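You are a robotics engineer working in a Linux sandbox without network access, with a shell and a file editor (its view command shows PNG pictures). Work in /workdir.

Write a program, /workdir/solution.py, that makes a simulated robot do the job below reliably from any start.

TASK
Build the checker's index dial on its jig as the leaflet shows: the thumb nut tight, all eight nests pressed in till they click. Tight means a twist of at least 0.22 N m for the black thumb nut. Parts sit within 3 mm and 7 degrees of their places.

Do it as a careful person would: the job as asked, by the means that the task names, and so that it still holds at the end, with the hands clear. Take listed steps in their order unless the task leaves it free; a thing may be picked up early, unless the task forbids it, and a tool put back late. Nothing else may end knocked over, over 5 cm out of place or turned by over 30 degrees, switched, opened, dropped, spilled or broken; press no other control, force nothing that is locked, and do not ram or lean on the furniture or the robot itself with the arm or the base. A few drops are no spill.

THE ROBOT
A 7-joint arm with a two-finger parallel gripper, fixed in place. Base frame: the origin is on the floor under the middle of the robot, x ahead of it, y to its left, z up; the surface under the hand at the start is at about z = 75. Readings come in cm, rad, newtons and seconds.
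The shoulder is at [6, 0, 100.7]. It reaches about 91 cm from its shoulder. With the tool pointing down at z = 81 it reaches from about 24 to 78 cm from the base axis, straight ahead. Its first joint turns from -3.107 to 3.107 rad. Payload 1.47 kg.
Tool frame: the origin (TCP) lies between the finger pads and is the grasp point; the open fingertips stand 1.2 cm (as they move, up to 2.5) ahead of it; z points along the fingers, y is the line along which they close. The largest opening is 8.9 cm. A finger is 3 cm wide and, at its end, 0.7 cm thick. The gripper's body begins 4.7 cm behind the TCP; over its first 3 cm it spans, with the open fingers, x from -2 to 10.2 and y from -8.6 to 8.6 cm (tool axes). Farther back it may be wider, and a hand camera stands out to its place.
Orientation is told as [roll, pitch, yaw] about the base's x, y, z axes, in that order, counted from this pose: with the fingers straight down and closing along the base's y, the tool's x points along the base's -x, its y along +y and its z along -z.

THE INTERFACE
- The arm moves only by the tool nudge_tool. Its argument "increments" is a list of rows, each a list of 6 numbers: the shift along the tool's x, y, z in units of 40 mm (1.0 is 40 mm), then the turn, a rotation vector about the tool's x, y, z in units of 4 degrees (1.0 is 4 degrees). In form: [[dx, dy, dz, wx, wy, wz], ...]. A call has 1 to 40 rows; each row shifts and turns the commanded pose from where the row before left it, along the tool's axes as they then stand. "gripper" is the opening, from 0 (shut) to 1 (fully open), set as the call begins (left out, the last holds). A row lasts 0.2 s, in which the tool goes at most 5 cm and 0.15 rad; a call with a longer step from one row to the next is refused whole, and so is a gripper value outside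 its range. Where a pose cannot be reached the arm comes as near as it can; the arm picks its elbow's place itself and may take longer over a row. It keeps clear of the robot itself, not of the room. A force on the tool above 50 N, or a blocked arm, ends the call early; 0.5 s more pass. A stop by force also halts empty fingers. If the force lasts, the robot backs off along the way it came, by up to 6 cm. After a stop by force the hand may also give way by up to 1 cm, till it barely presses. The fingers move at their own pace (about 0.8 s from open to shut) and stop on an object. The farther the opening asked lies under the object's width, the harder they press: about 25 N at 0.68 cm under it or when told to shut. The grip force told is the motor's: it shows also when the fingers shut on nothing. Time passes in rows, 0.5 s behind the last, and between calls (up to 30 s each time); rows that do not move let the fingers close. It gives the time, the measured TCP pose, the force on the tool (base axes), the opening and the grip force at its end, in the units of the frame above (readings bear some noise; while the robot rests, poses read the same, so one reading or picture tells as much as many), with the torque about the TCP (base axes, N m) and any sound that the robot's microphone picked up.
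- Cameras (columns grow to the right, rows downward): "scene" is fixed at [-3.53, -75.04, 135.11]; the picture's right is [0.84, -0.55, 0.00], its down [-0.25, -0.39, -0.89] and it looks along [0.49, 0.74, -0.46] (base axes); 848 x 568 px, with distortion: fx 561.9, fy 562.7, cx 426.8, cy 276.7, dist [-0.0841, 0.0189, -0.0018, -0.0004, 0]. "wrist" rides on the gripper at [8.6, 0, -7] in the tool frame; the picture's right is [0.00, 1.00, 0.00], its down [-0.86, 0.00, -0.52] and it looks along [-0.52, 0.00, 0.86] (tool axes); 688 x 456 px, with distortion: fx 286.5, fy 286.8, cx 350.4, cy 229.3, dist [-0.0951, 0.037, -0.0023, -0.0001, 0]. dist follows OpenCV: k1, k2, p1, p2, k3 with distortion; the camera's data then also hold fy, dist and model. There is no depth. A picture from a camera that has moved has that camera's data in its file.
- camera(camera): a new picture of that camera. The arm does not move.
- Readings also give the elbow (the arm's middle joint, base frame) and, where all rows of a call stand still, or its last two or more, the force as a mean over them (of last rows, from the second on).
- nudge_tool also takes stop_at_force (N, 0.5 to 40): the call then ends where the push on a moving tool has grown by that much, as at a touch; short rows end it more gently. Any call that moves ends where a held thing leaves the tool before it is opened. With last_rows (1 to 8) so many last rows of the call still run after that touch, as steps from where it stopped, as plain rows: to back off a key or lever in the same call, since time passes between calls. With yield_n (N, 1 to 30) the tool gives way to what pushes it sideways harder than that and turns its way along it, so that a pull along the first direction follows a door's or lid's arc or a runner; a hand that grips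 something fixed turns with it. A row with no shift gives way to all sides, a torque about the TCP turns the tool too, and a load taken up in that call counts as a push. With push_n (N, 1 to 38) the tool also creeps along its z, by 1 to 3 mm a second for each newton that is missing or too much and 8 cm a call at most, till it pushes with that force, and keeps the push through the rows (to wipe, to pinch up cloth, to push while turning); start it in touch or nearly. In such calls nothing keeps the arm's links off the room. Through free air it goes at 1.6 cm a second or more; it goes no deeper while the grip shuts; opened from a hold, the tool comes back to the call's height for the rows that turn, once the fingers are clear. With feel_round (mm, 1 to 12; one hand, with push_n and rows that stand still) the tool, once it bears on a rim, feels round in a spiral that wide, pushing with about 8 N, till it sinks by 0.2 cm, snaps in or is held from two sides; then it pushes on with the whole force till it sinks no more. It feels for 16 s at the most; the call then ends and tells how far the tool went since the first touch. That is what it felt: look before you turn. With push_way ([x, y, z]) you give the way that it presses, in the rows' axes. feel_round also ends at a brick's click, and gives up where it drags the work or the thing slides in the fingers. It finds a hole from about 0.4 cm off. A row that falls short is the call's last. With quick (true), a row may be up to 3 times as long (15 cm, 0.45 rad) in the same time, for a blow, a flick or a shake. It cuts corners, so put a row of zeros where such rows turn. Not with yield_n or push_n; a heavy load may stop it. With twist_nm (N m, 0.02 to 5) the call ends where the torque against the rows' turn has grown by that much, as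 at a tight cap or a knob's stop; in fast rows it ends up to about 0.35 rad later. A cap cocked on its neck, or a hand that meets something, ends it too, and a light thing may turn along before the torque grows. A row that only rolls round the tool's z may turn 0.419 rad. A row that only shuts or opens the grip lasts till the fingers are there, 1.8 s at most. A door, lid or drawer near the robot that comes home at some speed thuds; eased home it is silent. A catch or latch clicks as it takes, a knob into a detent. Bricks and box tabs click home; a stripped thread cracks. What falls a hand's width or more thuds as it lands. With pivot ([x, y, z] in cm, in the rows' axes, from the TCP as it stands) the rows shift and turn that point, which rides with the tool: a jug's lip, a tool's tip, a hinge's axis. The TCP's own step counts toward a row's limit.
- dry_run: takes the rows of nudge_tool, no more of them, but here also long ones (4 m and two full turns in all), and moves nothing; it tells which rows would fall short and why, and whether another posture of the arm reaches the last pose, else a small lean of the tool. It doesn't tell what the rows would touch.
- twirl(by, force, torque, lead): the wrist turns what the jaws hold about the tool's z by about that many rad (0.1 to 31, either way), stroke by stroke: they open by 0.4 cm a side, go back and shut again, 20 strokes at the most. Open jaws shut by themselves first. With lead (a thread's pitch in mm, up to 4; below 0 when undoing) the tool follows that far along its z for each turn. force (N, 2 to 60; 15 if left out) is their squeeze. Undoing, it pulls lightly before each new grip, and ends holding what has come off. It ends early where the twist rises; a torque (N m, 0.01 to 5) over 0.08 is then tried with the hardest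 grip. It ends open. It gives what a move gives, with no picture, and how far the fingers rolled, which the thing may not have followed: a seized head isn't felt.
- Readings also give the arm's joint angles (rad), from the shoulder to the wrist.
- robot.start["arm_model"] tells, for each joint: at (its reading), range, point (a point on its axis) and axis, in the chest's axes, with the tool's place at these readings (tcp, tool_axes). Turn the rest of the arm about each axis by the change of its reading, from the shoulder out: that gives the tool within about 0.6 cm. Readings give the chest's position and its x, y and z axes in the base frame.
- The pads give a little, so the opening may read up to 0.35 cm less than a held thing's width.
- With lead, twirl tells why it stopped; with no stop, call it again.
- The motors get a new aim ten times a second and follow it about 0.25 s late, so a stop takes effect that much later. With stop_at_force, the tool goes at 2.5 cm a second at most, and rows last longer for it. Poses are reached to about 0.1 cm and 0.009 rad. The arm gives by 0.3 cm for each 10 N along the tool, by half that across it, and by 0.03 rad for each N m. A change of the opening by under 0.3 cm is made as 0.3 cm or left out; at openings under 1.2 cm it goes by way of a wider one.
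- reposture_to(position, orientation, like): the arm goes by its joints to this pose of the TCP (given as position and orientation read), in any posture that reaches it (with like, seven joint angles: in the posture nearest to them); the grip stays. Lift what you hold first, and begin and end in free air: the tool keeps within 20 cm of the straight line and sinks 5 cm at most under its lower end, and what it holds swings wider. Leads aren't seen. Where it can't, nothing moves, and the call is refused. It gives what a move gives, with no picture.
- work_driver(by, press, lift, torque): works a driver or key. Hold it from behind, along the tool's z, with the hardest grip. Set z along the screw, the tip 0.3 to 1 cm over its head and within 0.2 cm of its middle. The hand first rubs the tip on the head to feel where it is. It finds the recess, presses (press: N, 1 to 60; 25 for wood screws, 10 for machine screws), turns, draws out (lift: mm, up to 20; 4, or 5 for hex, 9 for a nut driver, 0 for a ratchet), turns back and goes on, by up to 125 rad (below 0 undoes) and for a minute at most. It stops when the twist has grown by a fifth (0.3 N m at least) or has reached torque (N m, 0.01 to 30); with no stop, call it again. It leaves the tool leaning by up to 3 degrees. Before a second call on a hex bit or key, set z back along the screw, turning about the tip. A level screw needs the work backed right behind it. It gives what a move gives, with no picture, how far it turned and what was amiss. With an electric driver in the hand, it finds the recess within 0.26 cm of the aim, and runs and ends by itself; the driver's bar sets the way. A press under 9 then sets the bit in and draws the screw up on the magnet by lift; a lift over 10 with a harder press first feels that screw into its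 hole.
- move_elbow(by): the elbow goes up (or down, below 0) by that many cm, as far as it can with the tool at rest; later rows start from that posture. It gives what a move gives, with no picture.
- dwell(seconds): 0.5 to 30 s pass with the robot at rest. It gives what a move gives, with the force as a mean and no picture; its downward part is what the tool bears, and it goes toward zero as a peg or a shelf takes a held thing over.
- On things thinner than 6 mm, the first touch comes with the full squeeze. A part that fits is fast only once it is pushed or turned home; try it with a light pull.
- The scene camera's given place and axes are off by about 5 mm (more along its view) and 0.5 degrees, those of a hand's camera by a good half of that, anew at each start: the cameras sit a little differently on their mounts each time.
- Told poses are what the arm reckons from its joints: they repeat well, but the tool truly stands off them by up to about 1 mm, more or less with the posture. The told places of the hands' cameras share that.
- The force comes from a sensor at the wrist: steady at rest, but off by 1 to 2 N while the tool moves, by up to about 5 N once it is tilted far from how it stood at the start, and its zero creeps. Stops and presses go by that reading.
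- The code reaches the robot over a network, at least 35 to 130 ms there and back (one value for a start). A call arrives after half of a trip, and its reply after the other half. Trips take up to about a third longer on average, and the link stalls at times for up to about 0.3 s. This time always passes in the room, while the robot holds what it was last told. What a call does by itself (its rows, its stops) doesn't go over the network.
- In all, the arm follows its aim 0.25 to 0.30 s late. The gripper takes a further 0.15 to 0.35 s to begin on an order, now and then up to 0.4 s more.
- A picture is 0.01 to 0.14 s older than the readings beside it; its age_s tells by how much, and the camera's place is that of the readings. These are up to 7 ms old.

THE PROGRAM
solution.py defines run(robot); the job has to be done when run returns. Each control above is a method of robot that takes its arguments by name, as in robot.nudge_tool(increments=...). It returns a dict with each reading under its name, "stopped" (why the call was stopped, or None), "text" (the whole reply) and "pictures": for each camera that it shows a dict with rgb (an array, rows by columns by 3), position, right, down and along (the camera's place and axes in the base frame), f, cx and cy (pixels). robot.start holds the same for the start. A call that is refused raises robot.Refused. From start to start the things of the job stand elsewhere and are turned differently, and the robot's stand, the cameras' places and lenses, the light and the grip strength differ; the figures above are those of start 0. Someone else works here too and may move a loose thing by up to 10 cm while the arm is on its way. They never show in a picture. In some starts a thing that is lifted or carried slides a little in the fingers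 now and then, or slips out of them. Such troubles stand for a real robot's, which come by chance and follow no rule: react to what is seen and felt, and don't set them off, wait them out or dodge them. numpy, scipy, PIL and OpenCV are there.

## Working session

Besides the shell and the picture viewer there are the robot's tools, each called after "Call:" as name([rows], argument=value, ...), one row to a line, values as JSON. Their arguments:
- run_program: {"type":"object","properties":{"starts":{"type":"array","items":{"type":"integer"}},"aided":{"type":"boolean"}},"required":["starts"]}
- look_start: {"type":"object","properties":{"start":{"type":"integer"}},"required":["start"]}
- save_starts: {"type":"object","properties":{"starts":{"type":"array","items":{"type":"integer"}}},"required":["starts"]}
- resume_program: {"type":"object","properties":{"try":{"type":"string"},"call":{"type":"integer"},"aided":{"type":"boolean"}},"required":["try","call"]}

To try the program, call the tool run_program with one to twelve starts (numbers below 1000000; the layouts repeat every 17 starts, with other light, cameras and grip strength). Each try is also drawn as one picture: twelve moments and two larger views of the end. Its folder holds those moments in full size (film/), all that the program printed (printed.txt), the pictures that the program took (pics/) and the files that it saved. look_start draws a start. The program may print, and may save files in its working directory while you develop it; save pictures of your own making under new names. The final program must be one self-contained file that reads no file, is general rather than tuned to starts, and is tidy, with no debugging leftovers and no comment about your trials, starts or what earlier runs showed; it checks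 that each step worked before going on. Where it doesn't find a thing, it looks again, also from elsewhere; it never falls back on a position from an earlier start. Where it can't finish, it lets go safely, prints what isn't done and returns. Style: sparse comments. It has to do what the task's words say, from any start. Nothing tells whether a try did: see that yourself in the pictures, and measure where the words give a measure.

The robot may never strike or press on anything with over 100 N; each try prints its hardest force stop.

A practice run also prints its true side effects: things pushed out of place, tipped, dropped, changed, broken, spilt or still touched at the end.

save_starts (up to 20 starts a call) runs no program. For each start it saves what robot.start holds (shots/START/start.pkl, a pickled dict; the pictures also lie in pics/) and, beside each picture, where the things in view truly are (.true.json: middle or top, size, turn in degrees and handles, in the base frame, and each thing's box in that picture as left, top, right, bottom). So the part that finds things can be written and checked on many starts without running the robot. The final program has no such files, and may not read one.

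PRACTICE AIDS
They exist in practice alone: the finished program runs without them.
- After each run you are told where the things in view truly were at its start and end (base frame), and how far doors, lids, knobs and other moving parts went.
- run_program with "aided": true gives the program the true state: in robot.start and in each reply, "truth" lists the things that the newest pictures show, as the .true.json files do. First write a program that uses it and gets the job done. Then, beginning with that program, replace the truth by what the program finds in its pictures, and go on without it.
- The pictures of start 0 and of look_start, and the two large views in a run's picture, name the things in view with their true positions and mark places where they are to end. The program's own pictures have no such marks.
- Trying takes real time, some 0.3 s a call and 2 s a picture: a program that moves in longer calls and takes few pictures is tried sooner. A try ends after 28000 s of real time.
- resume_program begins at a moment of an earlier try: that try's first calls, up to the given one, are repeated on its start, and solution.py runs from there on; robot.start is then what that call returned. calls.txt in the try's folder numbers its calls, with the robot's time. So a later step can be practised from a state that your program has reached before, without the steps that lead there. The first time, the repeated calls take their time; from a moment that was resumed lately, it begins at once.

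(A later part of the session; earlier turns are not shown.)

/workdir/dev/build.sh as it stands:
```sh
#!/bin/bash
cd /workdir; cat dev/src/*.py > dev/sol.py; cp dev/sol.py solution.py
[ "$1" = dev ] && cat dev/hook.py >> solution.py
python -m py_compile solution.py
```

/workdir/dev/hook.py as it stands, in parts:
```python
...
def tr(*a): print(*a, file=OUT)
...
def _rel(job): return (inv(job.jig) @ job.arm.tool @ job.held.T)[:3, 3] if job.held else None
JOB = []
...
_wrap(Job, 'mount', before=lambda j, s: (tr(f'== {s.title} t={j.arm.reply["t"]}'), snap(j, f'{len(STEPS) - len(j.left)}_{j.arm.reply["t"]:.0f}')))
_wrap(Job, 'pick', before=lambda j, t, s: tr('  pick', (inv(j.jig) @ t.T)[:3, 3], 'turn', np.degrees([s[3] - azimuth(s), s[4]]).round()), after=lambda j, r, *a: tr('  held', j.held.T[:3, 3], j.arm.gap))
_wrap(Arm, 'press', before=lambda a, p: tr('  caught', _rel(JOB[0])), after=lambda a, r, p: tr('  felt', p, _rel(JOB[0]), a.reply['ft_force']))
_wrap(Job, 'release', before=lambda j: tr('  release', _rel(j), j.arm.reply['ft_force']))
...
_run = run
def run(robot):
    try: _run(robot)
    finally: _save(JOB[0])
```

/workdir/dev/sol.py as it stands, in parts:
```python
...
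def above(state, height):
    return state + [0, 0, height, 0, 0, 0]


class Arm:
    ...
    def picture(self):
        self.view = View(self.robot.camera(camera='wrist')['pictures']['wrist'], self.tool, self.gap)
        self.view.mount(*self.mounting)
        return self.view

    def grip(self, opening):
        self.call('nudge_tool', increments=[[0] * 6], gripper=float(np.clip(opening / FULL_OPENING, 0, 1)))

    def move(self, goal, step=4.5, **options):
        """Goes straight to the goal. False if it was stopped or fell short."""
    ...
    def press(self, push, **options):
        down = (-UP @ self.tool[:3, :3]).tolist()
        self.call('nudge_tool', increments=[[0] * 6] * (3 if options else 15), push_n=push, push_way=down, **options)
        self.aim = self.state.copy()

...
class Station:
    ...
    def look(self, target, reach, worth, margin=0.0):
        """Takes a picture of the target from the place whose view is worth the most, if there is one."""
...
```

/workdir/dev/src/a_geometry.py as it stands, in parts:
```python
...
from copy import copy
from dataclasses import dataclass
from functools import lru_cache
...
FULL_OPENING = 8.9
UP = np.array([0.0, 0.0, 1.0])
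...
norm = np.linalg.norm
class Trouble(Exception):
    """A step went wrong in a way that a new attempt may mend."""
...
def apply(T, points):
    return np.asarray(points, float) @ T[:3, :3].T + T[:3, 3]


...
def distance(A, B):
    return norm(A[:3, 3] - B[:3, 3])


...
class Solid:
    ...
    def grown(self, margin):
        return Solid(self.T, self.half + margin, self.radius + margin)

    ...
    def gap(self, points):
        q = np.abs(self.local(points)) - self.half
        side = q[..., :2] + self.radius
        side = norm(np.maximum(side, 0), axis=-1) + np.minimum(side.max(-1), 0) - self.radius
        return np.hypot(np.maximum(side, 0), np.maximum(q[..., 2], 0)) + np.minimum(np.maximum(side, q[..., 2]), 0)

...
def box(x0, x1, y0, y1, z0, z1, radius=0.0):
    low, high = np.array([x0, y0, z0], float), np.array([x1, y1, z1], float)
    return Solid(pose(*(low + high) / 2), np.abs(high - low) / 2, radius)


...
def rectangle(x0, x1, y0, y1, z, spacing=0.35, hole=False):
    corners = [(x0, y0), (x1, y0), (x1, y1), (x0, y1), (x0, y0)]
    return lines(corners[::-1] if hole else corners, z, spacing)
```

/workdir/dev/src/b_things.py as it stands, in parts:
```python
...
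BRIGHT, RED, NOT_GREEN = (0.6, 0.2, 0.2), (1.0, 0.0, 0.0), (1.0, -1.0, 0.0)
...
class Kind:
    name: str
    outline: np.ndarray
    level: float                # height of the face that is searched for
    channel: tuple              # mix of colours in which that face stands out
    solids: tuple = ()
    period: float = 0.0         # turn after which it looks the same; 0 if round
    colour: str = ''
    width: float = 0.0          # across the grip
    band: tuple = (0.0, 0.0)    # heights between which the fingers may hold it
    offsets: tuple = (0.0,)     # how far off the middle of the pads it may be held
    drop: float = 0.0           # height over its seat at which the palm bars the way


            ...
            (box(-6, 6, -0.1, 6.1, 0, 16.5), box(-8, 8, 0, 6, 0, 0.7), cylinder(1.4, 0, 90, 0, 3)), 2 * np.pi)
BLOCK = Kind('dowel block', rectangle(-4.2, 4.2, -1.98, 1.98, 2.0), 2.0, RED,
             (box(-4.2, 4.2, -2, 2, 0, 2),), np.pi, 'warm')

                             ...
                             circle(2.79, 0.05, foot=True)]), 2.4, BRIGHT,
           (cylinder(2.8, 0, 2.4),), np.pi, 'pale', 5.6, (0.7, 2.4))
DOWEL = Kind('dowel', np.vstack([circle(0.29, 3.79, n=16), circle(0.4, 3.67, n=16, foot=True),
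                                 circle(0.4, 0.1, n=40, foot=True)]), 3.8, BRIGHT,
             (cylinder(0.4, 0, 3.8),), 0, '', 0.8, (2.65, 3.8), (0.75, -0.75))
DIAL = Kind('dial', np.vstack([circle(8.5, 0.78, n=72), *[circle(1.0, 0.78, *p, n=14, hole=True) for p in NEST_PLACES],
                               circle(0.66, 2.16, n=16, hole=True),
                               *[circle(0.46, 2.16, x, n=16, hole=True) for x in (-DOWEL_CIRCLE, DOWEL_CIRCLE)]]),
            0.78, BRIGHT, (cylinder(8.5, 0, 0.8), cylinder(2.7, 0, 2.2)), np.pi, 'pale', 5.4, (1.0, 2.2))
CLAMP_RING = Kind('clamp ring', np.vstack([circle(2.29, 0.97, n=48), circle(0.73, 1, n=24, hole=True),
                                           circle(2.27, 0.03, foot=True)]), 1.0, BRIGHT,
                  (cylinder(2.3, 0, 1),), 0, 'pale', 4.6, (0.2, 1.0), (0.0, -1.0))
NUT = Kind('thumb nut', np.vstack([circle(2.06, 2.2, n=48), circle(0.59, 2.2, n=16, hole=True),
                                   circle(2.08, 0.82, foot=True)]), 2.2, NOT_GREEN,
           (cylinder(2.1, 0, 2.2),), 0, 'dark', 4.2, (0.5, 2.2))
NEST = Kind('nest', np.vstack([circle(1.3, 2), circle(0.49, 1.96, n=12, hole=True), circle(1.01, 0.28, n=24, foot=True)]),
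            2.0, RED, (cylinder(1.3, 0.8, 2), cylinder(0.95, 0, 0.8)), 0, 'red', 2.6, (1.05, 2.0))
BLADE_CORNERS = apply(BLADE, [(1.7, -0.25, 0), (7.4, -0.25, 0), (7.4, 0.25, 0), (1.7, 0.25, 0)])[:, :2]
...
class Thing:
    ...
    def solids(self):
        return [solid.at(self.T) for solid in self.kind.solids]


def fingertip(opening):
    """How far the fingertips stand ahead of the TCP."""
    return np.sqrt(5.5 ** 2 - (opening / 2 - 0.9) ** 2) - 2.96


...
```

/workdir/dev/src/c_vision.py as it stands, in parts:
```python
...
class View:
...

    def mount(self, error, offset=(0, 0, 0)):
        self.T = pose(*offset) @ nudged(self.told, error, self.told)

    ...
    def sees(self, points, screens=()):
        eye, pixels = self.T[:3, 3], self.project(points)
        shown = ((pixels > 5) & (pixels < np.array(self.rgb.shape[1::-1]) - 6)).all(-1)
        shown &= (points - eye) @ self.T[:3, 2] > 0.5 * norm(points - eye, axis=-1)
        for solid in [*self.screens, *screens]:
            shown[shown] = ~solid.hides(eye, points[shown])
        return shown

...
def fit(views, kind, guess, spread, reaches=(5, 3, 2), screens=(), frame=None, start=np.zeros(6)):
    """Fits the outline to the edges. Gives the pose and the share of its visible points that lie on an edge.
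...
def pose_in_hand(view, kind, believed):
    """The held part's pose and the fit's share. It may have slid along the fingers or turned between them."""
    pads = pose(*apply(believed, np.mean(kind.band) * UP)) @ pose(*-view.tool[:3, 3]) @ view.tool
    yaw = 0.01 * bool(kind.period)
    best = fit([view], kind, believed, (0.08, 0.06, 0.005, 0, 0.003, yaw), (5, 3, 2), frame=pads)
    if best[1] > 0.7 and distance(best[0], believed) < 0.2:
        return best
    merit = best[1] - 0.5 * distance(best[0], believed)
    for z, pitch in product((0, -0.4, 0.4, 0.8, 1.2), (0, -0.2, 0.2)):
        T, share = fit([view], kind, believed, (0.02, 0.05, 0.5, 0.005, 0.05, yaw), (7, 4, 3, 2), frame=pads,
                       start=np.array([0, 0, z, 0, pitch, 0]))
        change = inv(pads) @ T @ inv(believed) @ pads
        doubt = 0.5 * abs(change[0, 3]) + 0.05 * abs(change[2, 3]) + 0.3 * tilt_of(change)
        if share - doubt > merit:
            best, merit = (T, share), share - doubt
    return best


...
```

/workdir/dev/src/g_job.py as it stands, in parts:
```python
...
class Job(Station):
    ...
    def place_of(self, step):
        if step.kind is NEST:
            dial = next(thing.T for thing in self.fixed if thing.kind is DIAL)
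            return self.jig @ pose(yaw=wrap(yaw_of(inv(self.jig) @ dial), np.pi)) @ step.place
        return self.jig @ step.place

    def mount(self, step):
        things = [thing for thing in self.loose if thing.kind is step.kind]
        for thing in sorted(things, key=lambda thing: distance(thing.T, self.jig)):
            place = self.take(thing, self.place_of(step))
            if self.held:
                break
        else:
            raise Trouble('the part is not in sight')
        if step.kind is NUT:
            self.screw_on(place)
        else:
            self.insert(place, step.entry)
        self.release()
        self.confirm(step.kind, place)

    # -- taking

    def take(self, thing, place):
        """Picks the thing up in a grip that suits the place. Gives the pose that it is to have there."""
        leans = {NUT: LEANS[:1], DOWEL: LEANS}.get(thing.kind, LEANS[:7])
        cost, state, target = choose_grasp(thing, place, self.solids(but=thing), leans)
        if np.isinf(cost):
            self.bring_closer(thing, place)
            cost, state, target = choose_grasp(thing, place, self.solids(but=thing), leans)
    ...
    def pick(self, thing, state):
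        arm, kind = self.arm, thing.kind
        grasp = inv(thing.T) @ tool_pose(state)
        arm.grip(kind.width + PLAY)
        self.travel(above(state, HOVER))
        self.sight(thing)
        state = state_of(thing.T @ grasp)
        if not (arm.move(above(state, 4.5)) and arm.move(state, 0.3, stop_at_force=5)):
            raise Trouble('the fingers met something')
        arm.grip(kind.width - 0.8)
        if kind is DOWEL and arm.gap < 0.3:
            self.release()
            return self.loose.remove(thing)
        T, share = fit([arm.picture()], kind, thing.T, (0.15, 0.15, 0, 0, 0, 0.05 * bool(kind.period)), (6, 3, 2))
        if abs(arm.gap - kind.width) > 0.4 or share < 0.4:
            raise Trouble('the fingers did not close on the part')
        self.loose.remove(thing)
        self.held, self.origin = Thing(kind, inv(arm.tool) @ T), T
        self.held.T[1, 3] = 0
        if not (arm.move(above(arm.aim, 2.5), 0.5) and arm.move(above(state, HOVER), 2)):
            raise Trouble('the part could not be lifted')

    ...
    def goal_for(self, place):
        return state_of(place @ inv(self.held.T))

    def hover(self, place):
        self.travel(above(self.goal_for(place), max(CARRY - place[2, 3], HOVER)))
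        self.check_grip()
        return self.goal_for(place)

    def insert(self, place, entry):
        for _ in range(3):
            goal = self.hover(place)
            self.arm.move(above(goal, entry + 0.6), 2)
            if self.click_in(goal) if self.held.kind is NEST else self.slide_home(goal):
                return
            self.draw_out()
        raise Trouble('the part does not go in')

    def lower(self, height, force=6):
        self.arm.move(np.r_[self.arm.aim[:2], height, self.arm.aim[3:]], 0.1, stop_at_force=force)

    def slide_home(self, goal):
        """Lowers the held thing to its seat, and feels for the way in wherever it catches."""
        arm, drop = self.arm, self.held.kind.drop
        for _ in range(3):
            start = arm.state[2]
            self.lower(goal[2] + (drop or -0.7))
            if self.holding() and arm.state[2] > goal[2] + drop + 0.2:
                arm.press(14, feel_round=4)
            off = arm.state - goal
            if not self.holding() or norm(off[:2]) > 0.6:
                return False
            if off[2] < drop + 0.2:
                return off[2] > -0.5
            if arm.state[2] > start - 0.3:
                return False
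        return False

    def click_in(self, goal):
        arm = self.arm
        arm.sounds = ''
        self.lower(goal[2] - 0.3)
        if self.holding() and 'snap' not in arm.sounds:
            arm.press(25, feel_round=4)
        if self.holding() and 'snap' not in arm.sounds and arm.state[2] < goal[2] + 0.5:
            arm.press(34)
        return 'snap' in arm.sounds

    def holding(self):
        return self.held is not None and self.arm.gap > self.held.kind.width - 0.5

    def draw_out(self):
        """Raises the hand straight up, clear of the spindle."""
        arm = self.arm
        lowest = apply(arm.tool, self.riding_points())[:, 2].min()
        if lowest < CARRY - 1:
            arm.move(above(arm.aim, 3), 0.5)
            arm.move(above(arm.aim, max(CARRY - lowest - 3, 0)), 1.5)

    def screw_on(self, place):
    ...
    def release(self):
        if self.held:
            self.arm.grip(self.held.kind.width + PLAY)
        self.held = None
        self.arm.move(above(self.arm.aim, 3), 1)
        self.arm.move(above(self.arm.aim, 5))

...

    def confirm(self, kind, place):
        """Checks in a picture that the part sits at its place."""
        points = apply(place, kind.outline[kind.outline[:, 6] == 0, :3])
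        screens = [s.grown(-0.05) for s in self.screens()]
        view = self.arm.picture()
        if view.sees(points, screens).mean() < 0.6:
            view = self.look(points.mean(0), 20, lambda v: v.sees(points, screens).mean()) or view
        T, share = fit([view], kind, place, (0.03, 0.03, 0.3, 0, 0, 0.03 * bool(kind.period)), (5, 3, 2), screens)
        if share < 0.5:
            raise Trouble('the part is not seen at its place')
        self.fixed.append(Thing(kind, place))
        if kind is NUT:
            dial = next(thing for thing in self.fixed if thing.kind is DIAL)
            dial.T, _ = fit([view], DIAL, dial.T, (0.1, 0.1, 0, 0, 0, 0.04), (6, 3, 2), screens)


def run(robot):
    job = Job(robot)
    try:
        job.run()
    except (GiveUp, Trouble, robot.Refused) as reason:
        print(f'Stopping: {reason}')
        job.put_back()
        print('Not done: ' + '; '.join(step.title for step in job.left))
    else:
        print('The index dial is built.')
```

```bash
cd /workdir
python - <<'E'
def sub(f,a,b):
    s=open('dev/src/'+f).read(); assert a in s,(f,a); open('dev/src/'+f,'w').write(s.replace(a,b,1))
def between(f,a,b,new):
    s=open('dev/src/'+f).read(); i=s.index(a); j=s.index(b,i); open('dev/src/'+f,'w').write(s[:i]+new+s[j:])
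sub('b_things.py',"""rectangle(-4.2, 4.2, -1.98, 1.98, 2.0), 2.0, RED,
             (box(-4.2, 4.2, -2, 2, 0, 2),)""","""rectangle(-4.22, 4.22, -1.99, 1.99, 1.8), 1.8, RED,
             (box(-4.2, 4.2, -2, 2, 0, 1.8),)""")
sub('b_things.py',"0.8, (2.65, 3.8), (0.75, -0.75))","0.8, (1.65, 3.8), (0.75, -0.75), drop=1.0)")
sub('b_things.py',"5.6, (0.7, 2.4))","5.6, (0.35, 2.4))")
sub('b_things.py',"'red', 2.6, (1.05, 2.0))","'red', 2.6, (0.65, 2.0), drop=0.3)")
sub('b_things.py',"# height over its seat at which the palm bars the way","# height over its seat at which the hand can go no lower")
sub('a_geometry.py',"from dataclasses import dataclass","from dataclasses import dataclass, replace")
sub('c_vision.py',"(0.08, 0.06, 0.005, 0, 0.003, yaw), (5, 3, 2), frame=pads)","(0.08, 0.06, 0.005, 0, 0.003, yaw), (6, 4, 3, 2), frame=pads)")
sub('g_job.py',"""(0.15, 0.15, 0, 0, 0, 0.05 * bool(kind.period)), (6, 3, 2))
        if abs(arm.gap - kind.width) > 0.4 or share < 0.4:
            raise Trouble('the fingers did not close on the part')
""","""(0.1, 0.1, 0, 0, 0, 0.05 * bool(kind.period)), (6, 3, 2))
        if kind is DOWEL:
            T = thing.T
        elif abs(arm.gap - kind.width) > 0.4 or share < 0.4:
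            raise Trouble('the fingers did not close on the part')
""")
between('g_job.py','    def mount(','    # -- taking','''    def mount(self, step):
        things = [thing for thing in self.loose if thing.kind is step.kind]
        for thing in sorted(things, key=lambda thing: distance(thing.T, self.jig)):
            place = self.take(thing, self.place_of(step))
            if self.held:
                break
        else:
            raise Trouble('the part is not in sight')
        self.arm.sounds = ''
        if step.kind is NUT:
            self.screw_on(place)
        else:
            self.insert(place, step.entry)
        self.release()
        if step.kind is NEST:
            self.click_in(place)
        self.confirm(step.kind, place)

''')
between('g_job.py','    def insert','    def holding','''    def insert(self, place, entry):
        lowest = self.goal_for(place)[2] + self.held.kind.drop
        for _ in range(3):
            goal = self.hover(place)
            self.arm.move(above(goal, entry + 0.6), 2)
            if self.slide_home(goal, max(lowest - goal[2], 0) if self.held.kind.drop else 0):
                return
            self.draw_out()
        raise Trouble('the part does not go in')

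    def lower(self, height):
        self.arm.move(np.r_[self.arm.aim[:2], height, self.arm.aim[3:]], 0.1, stop_at_force=6)

    def slide_home(self, goal, drop):
        """Lowers the held thing till it is that far over its seat, and feels for the way in wherever it catches."""
        arm = self.arm
        for _ in range(3):
            start = arm.state[2]
            self.lower(goal[2] + (drop or -0.7))
            if self.holding() and arm.state[2] > goal[2] + drop + 0.2:
                arm.press(14, feel_round=4)
            off = arm.state - goal
            if not self.holding() or norm(off[:2]) > 0.6:
                return False
            if off[2] < drop + 0.2:
                return off[2] > -0.6
            if arm.state[2] > start - 0.3:
                return False
        return False

    def click_in(self, place):
        """Presses on the nest with the shut fingertips till it clicks."""
        arm = self.arm
        if 'snap' not in arm.sounds:
            arm.grip(0)
            seat = np.r_[apply(place, (NEST.level + fingertip(0)) * UP), arm.aim[3], 0, 0]
            arm.move(above(seat, 1.5), 2)
            self.lower(seat[2] - 0.3)
            for push in (24, 35):
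                if 'snap' not in arm.sounds and abs(arm.state[2] - seat[2]) < 0.9:
                    arm.press(push)
            arm.move(above(arm.aim, 8), 2)
            arm.grip(FULL_OPENING)
        if 'snap' not in arm.sounds:
            raise Trouble('the nest did not click')

''')
between('g_job.py','    def confirm','def run(robot)','''    def confirm(self, kind, place):
        """Checks in a picture that the part sits at its place."""
        points = apply(place, kind.outline[kind.outline[:, 6] == 0, :3])
        screens = [s.grown(-0.05) for thing in self.fixed for s in thing.solids()]
        view = self.arm.picture()
        if view.sees(points, screens).mean() < 0.6:
            view = self.look(points.mean(0), 20, lambda v: v.sees(points, screens).mean()) or view
        T, share = fit([view], kind, place, (0.03, 0.03, 0.3, 0, 0, 0.03 * bool(kind.period)), (5, 3, 2), screens)
        if share < 0.5:
            raise Trouble('the part is not seen at its place')
        self.fixed.append(Thing(kind, place))
        if kind in (NUT, NEST):
            self.follow_dial(view)

    def follow_dial(self, view):
        """The dial has some play on its dowels: its empty holes tell how it is turned now."""
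        dial = next(thing for thing in self.fixed if thing.kind is DIAL)
        points = apply(dial.T, DIAL.outline[:, :3])
        bare = np.min([s.gap(points) for t in self.fixed if t.kind in (NEST, CLAMP_RING) for s in t.solids()], 0) > 0.2
        T, share = fit([view], replace(DIAL, outline=DIAL.outline[bare]), dial.T, (0.05, 0.05, 0, 0, 0, 0.02),
                       (6, 3, 2), self.screens())
        if share > 0.6:
            dial.T = T


''')
h=open('dev/hook.py').read()
h=h.replace("tr('  held', j.held.T[:3, 3], j.arm.gap)","tr('  held', j.held and j.held.T[:3, 3], j.arm.gap)")
h=h.replace("tr('  felt', p, _rel(JOB[0]), a.reply['ft_force'])","tr('  felt', p, _rel(JOB[0]) if JOB[0].held else round(a.state[2] - 84.9, 2), a.reply['ft_force'])")
open('dev/hook.py','w').write(h)
E
dev/build.sh dev
```

```text
(no output)
```

Call:
run_program(starts=[17,18,24,25,26,27,28,29,30,31,32,33], aided=true)

```text
start 17: the program ran to its end; ended at 533 s after 255 calls; force stops 0; side effects: none; picture: runs/017_start17/film.png
truly, at the start (base frame, cm): bronze thrust ring middle [27.2, -2.9, 75.5], turned -61.0 degrees; dial hub middle [27.3, 12.1, 76.2], turned 32.0 degrees; index dial middle [31.8, 33.0, 76.1], turned -91.0 degrees; steel clamp ring middle [44.5, 21.8, 75.5], turned 93.0 degrees; steel dowel middle [44.5, -17.0, 77.4], turned -58.0 degrees; steel dowel middle [46.8, -20.7, 77.4], turned -58.0 degrees; yellow reject gate middle [58.6, -33.9, 76.0], turned 24.0 degrees; red nest middle [26.9, -15.9, 76.3], turned -91.0 degrees; red nest middle [26.8, -21.1, 76.3], turned -91.0 degrees; red nest middle [26.7, -26.3, 76.3], turned -91.0 degrees; red nest middle [26.6, -31.5, 76.3], turned -91.0 degrees; red nest middle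 [32.3, -16.0, 76.3], turned -91.0 degrees; red nest middle [32.2, -21.2, 76.3], turned -91.0 degrees; red nest middle [32.1, -26.4, 76.3], turned -91.0 degrees; red nest middle [32.0, -31.6, 76.3], turned -91.0 degrees; black thumb nut middle [50.4, 48.5, 76.1], turned 122.0 degrees
truly, at the end (base frame, cm): index dial middle [39.8, 9.1, 81.5], turned -89.0 degrees; steel clamp ring middle [39.8, 9.0, 83.1], turned 92.0 degrees; yellow reject gate middle [58.6, -33.9, 76.0], turned 24.0 degrees; red nest middle [26.9, -15.9, 76.3], turned -91.0 degrees; red nest middle [26.8, -21.1, 76.3], turned -91.0 degrees; red nest middle [26.7, -26.3, 76.3], turned -91.0 degrees; red nest middle [26.6, -31.5, 76.3], turned -91.0 degrees; red nest middle [32.3, -16.0, 76.3], turned -91.0 degrees; red nest middle [32.2, -21.2, 76.3], turned -91.0 degrees; red nest middle [32.1, -26.4, 76.3], turned -91.0 degrees; red nest middle [32.0, -31.6, 76.3], turned -91.0 degrees; black thumb nut middle [36.3, 4.3, 82.3], turned -141.0 degrees; leaflet middle [60.1, 21.4, 88.3], turned -91.0 degrees
thumb nut tight: the nut does not come tight
thumb nut tight: the part is not in sight
thumb nut tight: the part is not in sight
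thumb nut tight: the part is not in sight
thumb nut tight: the part is not in sight
thumb nut tight: the part is not in sight
Stopping: thumb nut tight failed again and again
Not done: thumb nut tight; nest 1 clicked in; nest 2 clicked in; nest 3 clicked in; nest 4 clicked in; nest 5 clicked in; nest 6 clicked in; nest 7 clicked in; nest 8 clicked in; gate on the post

start 18: the program ran to its end; ended at 874 s after 376 calls; force stops 0; side effects: none; picture: runs/017_start18/film.png
truly, at the start (base frame, cm): bronze thrust ring middle [22.1, 32.5, 75.5], turned 95.0 degrees; dial hub middle [24.0, 53.8, 76.2], turned -48.0 degrees; index dial middle [13.9, 44.8, 76.1], turned -43.0 degrees; steel clamp ring middle [8.7, 63.0, 75.5], turned -149.0 degrees; steel dowel middle [53.2, 28.5, 77.4], turned -44.0 degrees; steel dowel middle [56.3, 25.4, 77.4], turned -44.0 degrees; yellow reject gate middle [49.2, 36.7, 76.0], turned 7.0 degrees; red nest middle [44.7, 11.8, 76.3], turned -42.0 degrees; red nest middle [48.6, 8.3, 76.3], turned -42.0 degrees; red nest middle [52.5, 4.9, 76.3], turned -42.0 degrees; red nest middle [56.4, 1.4, 76.3], turned -42.0 degrees; red nest middle [48.3, 15.8, 76.3], turned -42.0 degrees; red nest middle [52.2, 12.4, 76.3], turned -42.0 degrees; red nest middle [56.1, 8.9, 76.3], turned -42.0 degrees; red nest middle [60.0, 5.4, 76.3], turned -42.0 degrees; black thumb nut middle [1.6, 52.6, 76.1], turned -157.0 degrees
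truly, at the end (base frame, cm): bronze thrust ring middle [32.5, 38.1, 77.5], turned 94.0 degrees; index dial middle [32.4, 38.1, 81.5], turned -43.0 degrees; steel clamp ring middle [32.4, 38.1, 83.1], turned -148.0 degrees; yellow reject gate middle [37.5, 31.5, 83.7], turned -45.0 degrees; red nest middle [38.2, 40.7, 81.4], turned -7.0 degrees; red nest middle [29.7, 43.9, 81.4], turned -68.0 degrees; red nest middle [26.6, 35.4, 81.4], turned -7.0 degrees; red nest middle [35.0, 32.2, 81.4], turned -39.0 degrees; red nest middle [38.4, 35.8, 81.4], turned -22.0 degrees; red nest middle [34.6, 44.1, 81.4], turned 51.0 degrees; red nest middle [26.4, 40.3, 81.4], turned -38.0 degrees; red nest middle [30.1, 32.1, 81.4], turned -39.0 degrees; black thumb nut middle [32.4, 38.0, 84.7], turned 135.0 degrees; dowel holder middle [54.7, 26.9, 75.9], turned -44.0 degrees; nest tray middle [52.4, 8.6, 75.7], turned -42.0 degrees; leaflet middle [38.2, 64.8, 88.3], turned -45.0 degrees
The index dial is built.

start 24: the program crashed; ended at 196 s after 100 calls; force stops 0; side effects: id hub is still touched; picture: runs/017_start24/film.png
truly, at the start (base frame, cm): bronze thrust ring middle [56.7, 21.7, 75.5], turned 81.0 degrees; dial hub middle [56.0, 40.3, 76.2], turned -12.0 degrees; index dial middle [41.5, 28.6, 76.1], turned -96.0 degrees; steel clamp ring middle [42.8, 47.8, 75.5], turned 148.0 degrees; steel dowel middle [56.5, -16.6, 77.4], turned -86.0 degrees; steel dowel middle [56.9, -21.0, 77.4], turned -86.0 degrees; yellow reject gate middle [55.8, -30.2, 76.0], turned 169.0 degrees; red nest middle [37.9, -13.8, 76.3], turned -94.0 degrees; red nest middle [37.6, -19.0, 76.3], turned -94.0 degrees; red nest middle [37.2,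 -24.2, 76.3], turned -94.0 degrees; red nest middle [36.9, -29.4, 76.3], turned -94.0 degrees; red nest middle [43.3, -14.2, 76.3], turned -94.0 degrees; red nest middle [42.9, -19.3, 76.3], turned -94.0 degrees; red nest middle [42.6, -24.5, 76.3], turned -94.0 degrees; red nest middle [42.2, -29.7, 76.3], turned -94.0 degrees; black thumb nut middle [58.2, 51.5, 76.1], turned 12.0 degrees
truly, at the end (base frame, cm): bronze thrust ring middle [49.8, 8.9, 77.5], turned 79.0 degrees; dial hub middle [56.6, 39.3, 87.5], turned -14.0 degrees; index dial middle [41.5, 28.6, 76.1], turned -96.0 degrees; steel clamp ring middle [42.8, 47.8, 75.5], turned 148.0 degrees; steel dowel middle [56.5, -16.6, 77.4], turned -86.0 degrees; steel dowel middle [56.9, -21.0, 77.4], turned -86.0 degrees; yellow reject gate middle [55.8, -30.2, 76.0], turned 169.0 degrees; red nest middle [37.9, -13.8, 76.3], turned -94.0 degrees; red nest middle [37.6, -19.0, 76.3], turned -94.0 degrees; red nest middle [37.2, -24.2, 76.3], turned -94.0 degrees; red nest middle [36.9, -29.4, 76.3], turned -94.0 degrees; red nest middle [43.3, -14.2, 76.3], turned -94.0 degrees; red nest middle [42.9, -19.3, 76.3], turned -94.0 degrees; red nest middle [42.6, -24.5, 76.3], turned -94.0 degrees; red nest middle [42.2, -29.7, 76.3], turned -94.0 degrees; black thumb nut middle [58.2, 51.5, 76.1], turned 12.0 degrees
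 line 862, in mount
    place = self.take(thing, self.place_of(step))
  File "solution.py", line 888, in take
    self.pick(thing, state)
    ~~~~~~~~~^^^^^^^^^^^^^^
  File "solution.py", line 1130, in g
    r = f(self, *a, **k)
  File "solution.py", line 929, in pick
    raise Trouble('the part could not be lifted')
<run_path>.Trouble: the part could not be lifted

During handling of the above exception, another exception occurred:

Traceback (most recent call last):
  File "solution.py", line 1091, in run
    job.run()
    ~~~~~~~^^
  File "solution.py", line 842, in run
    self.put_back()
    ~~~~~~~~~~~~~^^
  File "solution.py", line 1130, in g
    r = f(self, *a, **k)
  File "solution.py", line 1057, in put_back
    self.set_down(self.origin)
    ~~~~~~~~~~~~~^^^^^^^^^^^^^
  File "solution.py", line 1047, in set_down
    goal = self.hover(spot)
  File "solution.py", line 962, in hover
    self.travel(above(self.goal_for(place), max(CARRY - place[2, 3], HOVER)))
    ~~~~~~~~~~~^^^^^^^^^^^^^^^^^^^^^^^^^^^^^^^^^^^^^^^^^^^^^^^^^^^^^^^^^^^^^^
  File "solution.py", line 695, in travel
    self.follow(self.way_to(goal))
    ~~~~~~~~~~~^^^^^^^^^^^^^^^^^^^
  File "solution.py", line 691, in follow
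    raise Trouble('the hand was held up on its way')
<run_path>.Trouble: the hand was held up on its way

During handling of the above exception, another exception occurred:

Traceback (most recent call last):
  File "solution.py", line 1186, in run
    try: _run(robot)
         ~~~~^^^^^^^
  File "solution.py", line 1094, in run
    job.put_back()
    ~~~~~~~~~~~~^^
  File "solution.py", line 1130, in g
    r = f(self, *a, **k)
  File "solution.py", line 1057, in put_back
    self.set_down(self.origin)
    ~~~~~~~~~~~~~^^^^^^^^^^^^^
  File "solution.py", line 1047, in set_down
    goal = self.hover(spot)
  File "solution.py", line 962, in hover
    self.travel(above(self.goal_for(place), max(CARRY - place[2, 3], HOVER)))
    ~~~~~~~~~~~^^^^^^^^^^^^^^^^^^^^^^^^^^^^^^^^^^^^^^^^^^^^^^^^^^^^^^^^^^^^^^
  File "solution.py", line 695, in travel
    self.follow(self.way_to(goal))
    ~~~~~~~~~~~^^^^^^^^^^^^^^^^^^^
  File "solution.py", line 691, in follow
    raise Trouble('the hand was held up on its way')
<run_path>.Trouble: the hand was held up on its way

start 25: the program ran to its end; ended at 842 s after 378 calls; force stops 0; side effects: none; picture: runs/017_start25/film.png
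truly, at the start (base frame, cm): bronze thrust ring middle [23.5, 57.3, 75.5], turned -9.0 degrees; dial hub middle [-4.6, 56.6, 76.2], turned 98.0 degrees; index dial middle [9.4, 48.4, 76.1], turned 122.0 degrees; steel clamp ring middle [11.6, 68.2, 75.5], turned 17.0 degrees; steel dowel middle [52.1, 26.9, 77.4], turned -68.0 degrees; steel dowel middle [53.7, 22.9, 77.4], turned -68.0 degrees; yellow reject gate middle [50.1, 44.3, 76.0], turned -90.0 degrees; red nest middle [36.0, 16.0, 76.3], turned -42.0 degrees; red nest middle [39.9, 12.5, 76.3], turned -42.0 degrees; red nest middle [43.8, 9.0, 76.3], turned -42.0 degrees; red nest middle [47.6, 5.5, 76.3], turned -42.0 degrees; red nest middle [39.6, 20.0, 76.3], turned -42.0 degrees; red nest middle [43.5, 16.5, 76.3], turned -42.0 degrees; red nest middle [47.4, 13.0, 76.3], turned -42.0 degrees; red nest middle [51.2, 9.6, 76.3], turned -42.0 degrees; black thumb nut middle [3.5, 65.2, 76.1], turned 41.0 degrees
truly, at the end (base frame, cm): index dial middle [28.9, 41.6, 81.5], turned 135.0 degrees; steel clamp ring middle [28.8, 41.6, 83.1], turned 17.0 degrees; yellow reject gate middle [33.9, 35.0, 83.7], turned -45.0 degrees; red nest middle [34.8, 44.1, 81.4], turned -11.0 degrees; red nest middle [26.5, 47.5, 81.4], turned -71.0 degrees; red nest middle [23.0, 39.2, 81.4], turned -7.0 degrees; red nest middle [31.3, 35.7, 81.4], turned -40.0 degrees; red nest middle [34.8, 39.2, 81.4], turned -28.0 degrees; red nest middle [31.4, 47.5, 81.4], turned 53.0 degrees; red nest middle [23.0, 44.1, 81.4], turned -41.0 degrees; red nest middle [26.4, 35.7, 81.4], turned -41.0 degrees; black thumb nut middle [28.9, 41.6, 84.7], turned -40.0 degrees; dowel holder middle [52.9, 24.9, 75.9], turned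 -69.0 degrees; nest tray middle [43.6, 12.8, 75.7], turned -42.0 degrees; leaflet middle [34.4, 68.4, 88.3], turned -45.0 degrees; optical thread checker cord middle [62.0, 52.4, 76.0]
The index dial is built.

start 26: the program ran to its end; ended at 842 s after 382 calls; force stops 0; side effects: none; picture: runs/017_start26/film.png
truly, at the start (base frame, cm): bronze thrust ring middle [52.9, -3.5, 75.5], turned -93.0 degrees; dial hub middle [29.3, 34.9, 76.2], turned -23.0 degrees; index dial middle [37.8, 17.1, 76.1], turned -79.0 degrees; steel clamp ring middle [45.2, 33.5, 75.5], turned 3.0 degrees; steel dowel middle [52.4, -21.0, 77.4], turned -85.0 degrees; steel dowel middle [52.8, -25.4, 77.4], turned -85.0 degrees; yellow reject gate middle [51.8, -40.3, 76.0], turned 29.0 degrees; red nest middle [33.4, -24.8, 76.3], turned -86.0 degrees; red nest middle [33.8, -30.0, 76.3], turned -86.0 degrees; red nest middle [34.2, -35.2, 76.3], turned -86.0 degrees; red nest middle [34.6, -40.3, 76.3], turned -86.0 degrees; red nest middle [38.8, -24.4, 76.3], turned -86.0 degrees; red nest middle [39.2, -29.6, 76.3], turned -86.0 degrees; red nest middle [39.6, -34.8, 76.3], turned -86.0 degrees; red nest middle [40.0, -39.9, 76.3], turned -86.0 degrees; black thumb nut middle [52.8, 15.0, 76.1], turned 76.0 degrees
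truly, at the end (base frame, cm): index dial middle [44.8, -1.0, 81.5], turned -88.0 degrees; steel clamp ring middle [44.8, -1.0, 83.1], turned 5.0 degrees; yellow reject gate middle [43.8, -9.2, 83.7], turned -90.0 degrees; red nest middle [50.8, -3.2, 81.4], turned -52.0 degrees; red nest middle [47.0, 5.0, 81.4], turned -112.0 degrees; red nest middle [38.8, 1.2, 81.4], turned -51.0 degrees; red nest middle [42.6, -7.0, 81.4], turned -83.0 degrees; red nest middle [47.5, -6.8, 81.4], turned -69.0 degrees; red nest middle [42.1, 4.8, 81.4], turned -83.0 degrees; red nest middle [39.0, -3.7, 81.4], turned -80.0 degrees; black thumb nut middle [44.8, -1.0, 84.7], turned -37.0 degrees; dowel holder middle [52.6, -23.2, 75.9], turned -85.0 degrees; leaflet middle [67.3, 3.4, 88.3], turned -89.0 degrees; nest tray middle [36.7, -32.4, 75.7], turned -86.0 degrees; optical thread checker cord middle [75.9, -16.8, 76.0]
The index dial is built.

start 27: the program ran to its end; ended at 912 s after 400 calls; force stops 1, the hardest at 50 N; side effects: none; picture: runs/017_start27/film.png
truly, at the start (base frame, cm): bronze thrust ring middle [35.8, -18.8, 75.5], turned -144.0 degrees; dial hub middle [52.6, 17.5, 76.2], turned -90.0 degrees; index dial middle [35.4, 8.9, 76.1], turned 31.0 degrees; steel clamp ring middle [47.9, 28.2, 75.5], turned -11.0 degrees; steel dowel middle [52.9, -32.5, 77.4], turned -84.0 degrees; steel dowel middle [53.4, -36.9, 77.4], turned -84.0 degrees; yellow reject gate middle [57.3, -24.1, 76.0], turned 26.0 degrees; red nest middle [37.5, -35.4, 76.3], turned -91.0 degrees; red nest middle [37.4, -40.6, 76.3], turned -91.0 degrees; red nest middle [37.3, -45.8, 76.3], turned -91.0 degrees; red nest middle [37.1, -51.0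, 76.3], turned -91.0 degrees; red nest middle [42.9, -35.5, 76.3], turned -91.0 degrees; red nest middle [42.8, -40.7, 76.3], turned -91.0 degrees; red nest middle [42.7, -45.9, 76.3], turned -91.0 degrees; red nest middle [42.5, -51.1, 76.3], turned -91.0 degrees; black thumb nut middle [32.6, 27.2, 76.1], turned 160.0 degrees
truly, at the end (base frame, cm): bronze thrust ring middle [44.8, -11.0, 77.5], turned -145.0 degrees; dial hub middle [44.8, -10.9, 79.2], turned 90.0 degrees; index dial middle [35.4, 8.9, 76.1], turned 31.0 degrees; steel clamp ring middle [47.9, 28.2, 75.5], turned -11.0 degrees; steel dowel middle [44.8, -9.1, 79.9], turned -78.0 degrees; steel dowel middle [54.4, -37.9, 77.2], turned -97.0 degrees; yellow reject gate middle [57.3, -24.1, 76.0], turned 26.0 degrees; red nest middle [37.5, -35.4, 76.3], turned -91.0 degrees; red nest middle [37.4, -40.6, 76.3], turned -91.0 degrees; red nest middle [37.3, -45.8, 76.3], turned -91.0 degrees; red nest middle [37.1, -51.0, 76.3], turned -91.0 degrees; red nest middle [42.9, -35.5, 76.3], turned -91.0 degrees; red nest middle [42.8, -40.7, 76.3], turned -91.0 degrees; red nest middle [42.7, -45.9, 76.3], turned -91.0 degrees; red nest middle [42.5, -51.1, 76.3], turned -91.0 degrees; black thumb nut middle [32.6, 27.2, 76.1], turned 160.0 degrees
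hub on the key: the part is not in sight
dowel 1 in the hub: the part is not seen at its place
dowel 1 in the hub: the part is not in sight
dowel 1 in the hub: the part does not go in
dowel 1 in the hub: the part does not go in
dowel 1 in the hub: the part does not go in
dowel 1 in the hub: the part does not go in
Stopping: dowel 1 in the hub failed again and again
Not done: dowel 1 in the hub; dowel 2 in the hub; dial on the dowels; clamp ring on the dial; thumb nut tight; nest 1 clicked in; nest 2 clicked in; nest 3 clicked in; nest 4 clicked in; nest 5 clicked in; nest 6 clicked in; nest 7 clicked in; nest 8 clicked in; gate on the post

start 28: the program ran to its end; ended at 937 s after 396 calls; force stops 0; side effects: none; picture: runs/017_start28/film.png
truly, at the start (base frame, cm): bronze thrust ring middle [43.2, 47.6, 75.5], turned -147.0 degrees; dial hub middle [38.2, 56.1, 76.2], turned 145.0 degrees; index dial middle [23.3, 48.3, 76.1], turned 55.0 degrees; steel clamp ring middle [23.2, 69.4, 75.5], turned -62.0 degrees; steel dowel middle [68.6, 26.0, 77.4], turned -34.0 degrees; steel dowel middle [72.3, 23.6, 77.4], turned -34.0 degrees; yellow reject gate middle [70.1, 41.0, 76.0], turned -172.0 degrees; red nest middle [54.8, 18.0, 76.3], turned -61.0 degrees; red nest middle [57.3, 13.5, 76.3], turned -61.0 degrees; red nest middle [59.9, 9.0, 76.3], turned -61.0 degrees; red nest middle [62.5, 4.4, 76.3], turned -61.0 degrees; red nest middle [59.5, 20.7, 76.3], turned -61.0 degrees; red nest middle [62.0, 16.1, 76.3], turned -61.0 degrees; red nest middle [64.6, 11.6, 76.3], turned -61.0 degrees; red nest middle [67.2, 7.1, 76.3], turned -61.0 degrees; black thumb nut middle [8.8, 57.7, 76.1], turned -82.0 degrees
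truly, at the end (base frame, cm): index dial middle [46.5, 38.1, 81.5], turned 137.0 degrees; steel clamp ring middle [46.5, 38.1, 83.1], turned -58.0 degrees; yellow reject gate middle [51.6, 31.5, 83.7], turned -45.0 degrees; red nest middle [52.6, 35.9, 81.4], turned -28.0 degrees; red nest middle [48.7, 44.1, 81.4], turned -134.0 degrees; red nest middle [40.7, 35.4, 81.4], turned -17.0 degrees; red nest middle [49.2, 32.2, 81.4], turned -55.0 degrees; red nest middle [52.3, 40.7, 81.4], turned 2.0 degrees; red nest middle [43.8, 43.9, 81.4], turned -73.0 degrees; red nest middle [40.5, 40.2, 81.4], turned -43.0 degrees; red nest middle [44.3, 32.0, 81.4], turned -58.0 degrees; black thumb nut middle [46.5, 38.0, 84.7], turned -147.0 degrees; dowel holder middle [70.4, 24.8, 75.9], turned -34.0 degrees; nest tray middle [61.0, 12.6, 75.7], turned -61.0 degrees; leaflet middle [52.6, 63.9, 88.3], turned -46.0 degrees; optical thread checker cord middle [79.7, 48.9, 76.0]
gate on the post: there is no room for the hand
The index dial is built.

start 29: the program ran to its end; ended at 954 s after 425 calls; force stops 0; side effects: none; picture: runs/017_start29/film.png
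truly, at the start (base frame, cm): bronze thrust ring middle [20.9, 37.0, 75.5], turned -31.0 degrees; dial hub middle [27.3, 57.3, 76.2], turned -75.0 degrees; index dial middle [11.7, 51.9, 76.1], turned -41.0 degrees; steel clamp ring middle [-1.2, 60.3, 75.5], turned 100.0 degrees; steel dowel middle [55.3, 33.3, 77.4], turned -43.0 degrees; steel dowel middle [58.5, 30.3, 77.4], turned -43.0 degrees; yellow reject gate middle [75.7, 23.0, 76.0], turned -63.0 degrees; red nest middle [45.9, 20.4, 76.3], turned -44.0 degrees; red nest middle [49.6, 16.7, 76.3], turned -44.0 degrees; red nest middle [53.3, 13.1, 76.3], turned -44.0 degrees; red nest middle [57.0, 9.5, 76.3], turned -44.0 degrees; red nest middle [49.6, 24.2, 76.3], turned -44.0 degrees; red nest middle [53.3, 20.6, 76.3], turned -44.0 degrees; red nest middle [57.1, 17.0, 76.3], turned -44.0 degrees; red nest middle [60.8, 13.3, 76.3], turned -44.0 degrees; black thumb nut middle [8.8, 67.4, 76.1], turned 45.0 degrees
truly, at the end (base frame, cm): index dial middle [35.9, 41.5, 81.5], turned -43.0 degrees; steel clamp ring middle [35.9, 41.6, 83.1], turned 98.0 degrees; yellow reject gate middle [41.0, 35.0, 83.7], turned -45.0 degrees; red nest middle [41.7, 44.2, 81.4], turned -12.0 degrees; red nest middle [33.3, 47.4, 81.4], turned -73.0 degrees; red nest middle [30.1, 38.9, 81.4], turned -11.0 degrees; red nest middle [38.6, 35.7, 81.4], turned -42.0 degrees; red nest middle [41.9, 39.3, 81.4], turned -27.0 degrees; red nest middle [38.2, 47.5, 81.4], turned 54.0 degrees; red nest middle [29.9, 43.8, 81.4], turned -37.0 degrees; red nest middle [33.7, 35.6, 81.4], turned -42.0 degrees; black thumb nut middle [35.9, 41.6, 84.7], turned -24.0 degrees; dowel holder middle [56.9, 31.8, 75.9],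 turned -43.0 degrees; nest tray middle [53.3, 16.9, 75.7], turned -44.0 degrees; leaflet middle [42.5, 66.5, 88.3], turned -45.0 degrees; optical thread checker cord middle [69.1, 52.4, 76.0]
hub on the key: the fingers did not close on the part
clamp ring on the dial: the part could not be lifted
The index dial is built.

start 30: the program ran to its end; ended at 864 s after 375 calls; force stops 0; side effects: none; picture: runs/017_start30/film.png
truly, at the start (base frame, cm): bronze thrust ring middle [28.7, 58.7, 75.5], turned 146.0 degrees; dial hub middle [19.2, 67.4, 76.2], turned -39.0 degrees; index dial middle [14.6, 50.9, 76.1], turned -32.0 degrees; steel clamp ring middle [13.1, 71.6, 75.5], turned -38.0 degrees; steel dowel middle [52.6, 32.1, 77.4], turned -75.0 degrees; steel dowel middle [53.8, 27.9, 77.4], turned -75.0 degrees; yellow reject gate middle [73.6, 19.5, 76.0], turned -124.0 degrees; red nest middle [43.6, 13.5, 76.3], turned -43.0 degrees; red nest middle [47.4, 10.0, 76.3], turned -43.0 degrees; red nest middle [51.2, 6.4, 76.3], turned -43.0 degrees; red nest middle [55.0, 2.9, 76.3], turned -43.0 degrees; red nest middle [47.3, 17.5, 76.3], turned -43.0 degrees; red nest middle [51.1, 13.9, 76.3], turned -43.0 degrees; red nest middle [54.9, 10.4, 76.3], turned -43.0 degrees; red nest middle [58.7, 6.8, 76.3], turned -43.0 degrees; black thumb nut middle [4.9, 65.1, 76.1], turned 20.0 degrees
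truly, at the end (base frame, cm): index dial middle [35.9, 41.6, 81.5], turned -47.0 degrees; steel clamp ring middle [35.9, 41.5, 83.1], turned -38.0 degrees; yellow reject gate middle [41.0, 35.0, 83.7], turned -45.0 degrees; red nest middle [41.9, 43.8, 81.4], turned -13.0 degrees; red nest middle [33.7, 47.6, 81.4], turned -80.0 degrees; red nest middle [29.9, 39.4, 81.4], turned -14.0 degrees; red nest middle [38.1, 35.6, 81.4], turned -45.0 degrees; red nest middle [41.7, 38.9, 81.4], turned -29.0 degrees; red nest middle [30.1, 44.2, 81.4], turned -43.0 degrees; red nest middle [33.2, 35.8, 81.4], turned -39.0 degrees; black thumb nut middle [35.9, 41.6, 84.7], turned -47.0 degrees; dowel holder middle [53.2, 30.0, 75.9], turned -75.0 degrees; nest tray middle [51.2, 10.2, 75.7], turned -43.0 degrees; leaflet middle [41.5, 68.4, 88.3], turned -45.0 degrees; optical thread checker cord middle [69.1, 52.4, 76.0]
The index dial is built.

start 31: the program ran to its end; ended at 47 s after 33 calls; force stops 0; side effects: none; picture: runs/017_start31/film.png
truly, at the start (base frame, cm): bronze thrust ring middle [50.8, 34.2, 75.5], turned 17.0 degrees; dial hub middle [32.5, 9.5, 76.2], turned 10.0 degrees; index dial middle [34.0, 31.7, 76.1], turned -89.0 degrees; steel clamp ring middle [48.1, 43.5, 75.5], turned 20.0 degrees; steel dowel middle [52.2, -20.9, 77.4], turned -74.0 degrees; steel dowel middle [53.4, -25.1, 77.4], turned -74.0 degrees; yellow reject gate middle [51.3, -36.2, 76.0], turned 13.0 degrees; red nest middle [31.8, -19.2, 76.3], turned -86.0 degrees; red nest middle [32.2, -24.4, 76.3], turned -86.0 degrees; red nest middle [32.6, -29.5, 76.3], turned -86.0 degrees; red nest middle [33.0, -34.7, 76.3], turned -86.0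 degrees; red nest middle [37.1, -18.8, 76.3], turned -86.0 degrees; red nest middle [37.5, -24.0, 76.3], turned -86.0 degrees; red nest middle [37.9, -29.1, 76.3], turned -86.0 degrees; red nest middle [38.3, -34.3, 76.3], turned -86.0 degrees; black thumb nut middle [31.0, 45.2, 76.1], turned -49.0 degrees
truly, at the end (base frame, cm): bronze thrust ring middle [50.8, 34.2, 75.5], turned 17.0 degrees; dial hub middle [32.5, 9.5, 76.2], turned 10.0 degrees; index dial middle [34.0, 31.7, 76.1], turned -89.0 degrees; steel clamp ring middle [48.1, 43.5, 75.5], turned 20.0 degrees; steel dowel middle [52.2, -20.9, 77.4], turned -74.0 degrees; steel dowel middle [53.4, -25.1, 77.4], turned -74.0 degrees; yellow reject gate middle [51.3, -36.2, 76.0], turned 13.0 degrees; red nest middle [31.8, -19.2, 76.3], turned -86.0 degrees; red nest middle [32.2, -24.4, 76.3], turned -86.0 degrees; red nest middle [32.6, -29.5, 76.3], turned -86.0 degrees; red nest middle [33.0, -34.7, 76.3], turned -86.0 degrees; red nest middle [37.1, -18.8, 76.3], turned -86.0 degrees; red nest middle [37.5, -24.0, 76.3], turned -86.0 degrees; red nest middle [37.9, -29.1, 76.3], turned -86.0 degrees; red nest middle [38.3, -34.3, 76.3], turned -86.0 degrees; black thumb nut middle [31.0, 45.2, 76.1], turned -49.0 degrees
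Stopping: the hand was held up on its way
Not done: thrust ring on the spindle; hub on the key; dowel 1 in the hub; dowel 2 in the hub; dial on the dowels; clamp ring on the dial; thumb nut tight; nest 1 clicked in; nest 2 clicked in; nest 3 clicked in; nest 4 clicked in; nest 5 clicked in; nest 6 clicked in; nest 7 clicked in; nest 8 clicked in; gate on the post

start 32: the program ran to its end; ended at 920 s after 404 calls; force stops 0; side effects: none; picture: runs/017_start32/film.png
truly, at the start (base frame, cm): bronze thrust ring middle [33.9, 52.7, 75.5], turned -25.0 degrees; dial hub middle [32.3, 63.8, 76.2], turned -133.0 degrees; index dial middle [17.4, 56.8, 76.1], turned -49.0 degrees; steel clamp ring middle [19.4, 81.2, 75.5], turned 84.0 degrees; steel dowel middle [59.9, 29.8, 77.4], turned -45.0 degrees; steel dowel middle [63.0, 26.7, 77.4], turned -45.0 degrees; yellow reject gate middle [76.9, 25.2, 76.0], turned -157.0 degrees; red nest middle [49.5, 19.7, 76.3], turned -50.0 degrees; red nest middle [52.9, 15.7, 76.3], turned -50.0 degrees; red nest middle [56.2, 11.7, 76.3], turned -50.0 degrees; red nest middle [59.5, 7.7, 76.3], turned -50.0 degrees; red nest middle [53.7, 23.2, 76.3], turned -50.0 degrees; red nest middle [57.0, 19.2, 76.3], turned -50.0 degrees; red nest middle [60.3, 15.2, 76.3], turned -50.0 degrees; red nest middle [63.7, 11.2, 76.3], turned -50.0 degrees; black thumb nut middle [10.2, 71.8, 76.1], turned -111.0 degrees
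truly, at the end (base frame, cm): index dial middle [39.5, 45.1, 81.5], turned -47.0 degrees; steel clamp ring middle [39.4, 45.1, 83.1], turned 83.0 degrees; yellow reject gate middle [44.6, 38.6, 83.7], turned -46.0 degrees; red nest middle [45.5, 47.4, 81.4], turned -9.0 degrees; red nest middle [37.2, 51.1, 81.4], turned -83.0 degrees; red nest middle [33.5, 42.9, 81.4], turned -8.0 degrees; red nest middle [41.7, 39.1, 81.4], turned -51.0 degrees; red nest middle [45.3, 42.5, 81.4], turned -39.0 degrees; red nest middle [42.1, 51.0, 81.4], turned 37.0 degrees; red nest middle [33.6, 47.8, 81.4], turned -56.0 degrees; red nest middle [36.8, 39.3, 81.4], turned -52.0 degrees; black thumb nut middle [39.5, 45.1, 84.7], turned 175.0 degrees; dowel holder middle [61.5, 28.2, 75.9], turned -46.0 degrees; nest tray middle [56.6, 15.5, 75.7], turned -50.0 degrees; leaflet middle [46.0, 70.8, 88.3], turned -46.0 degrees; optical thread checker cord middle [72.6, 55.9, 76.0]
The index dial is built.

start 33: the program ran to its end; ended at 902 s after 381 calls; force stops 0; side effects: none; picture: runs/017_start33/film.png
truly, at the start (base frame, cm): bronze thrust ring middle [32.7, -6.9, 75.5], turned -46.0 degrees; dial hub middle [43.4, -1.6, 76.2], turned -156.0 degrees; index dial middle [37.3, 12.0, 76.1], turned -90.0 degrees; steel clamp ring middle [50.7, 8.8, 75.5], turned -26.0 degrees; steel dowel middle [59.6, -22.7, 77.4], turned -88.0 degrees; steel dowel middle [59.8, -27.1, 77.4], turned -88.0 degrees; yellow reject gate middle [52.7, -51.5, 76.0], turned -11.0 degrees; red nest middle [35.8, -31.4, 76.3], turned -99.0 degrees; red nest middle [34.9, -36.5, 76.3], turned -99.0 degrees; red nest middle [34.1, -41.7, 76.3], turned -99.0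 degrees; red nest middle [33.3, -46.8, 76.3], turned -99.0 degrees; red nest middle [41.1, -32.3, 76.3], turned -99.0 degrees; red nest middle [40.3, -37.4, 76.3], turned -99.0 degrees; red nest middle [39.4, -42.5, 76.3], turned -99.0 degrees; red nest middle [38.6, -47.7, 76.3], turned -99.0 degrees; black thumb nut middle [31.9, 29.1, 76.1], turned -84.0 degrees
truly, at the end (base frame, cm): bronze thrust ring middle [44.8, -11.1, 77.5], turned -47.0 degrees; index dial middle [44.8, -11.0, 81.5], turned -90.0 degrees; steel clamp ring middle [44.8, -11.0, 83.1], turned -26.0 degrees; yellow reject gate middle [43.7, -19.2, 83.7], turned -90.0 degrees; red nest middle [50.7, -13.5, 81.4], turned -158.0 degrees; red nest middle [47.2, -5.1, 81.4], turned -117.0 degrees; red nest middle [38.9, -8.6, 81.4], turned -51.0 degrees; red nest middle [42.3, -16.9, 81.4], turned -96.0 degrees; red nest middle [47.2, -16.9, 81.4], turned -65.0 degrees; red nest middle [50.7, -8.6, 81.4], turned -114.0 degrees; red nest middle [42.3, -5.1, 81.4], turned -83.0 degrees; red nest middle [38.9, -13.5, 81.4], turned -97.0 degrees; black thumb nut middle [44.8, -11.0, 84.7], turned -154.0 degrees; dowel holder middle [59.6, -25.1, 75.9], turned -88.0 degrees; nest tray middle [37.2, -39.5, 75.7], turned -99.0 degrees; optical thread checker plug middle [65.2, -39.0, 84.0], turned 90.0 degrees
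The index dial is built.
```

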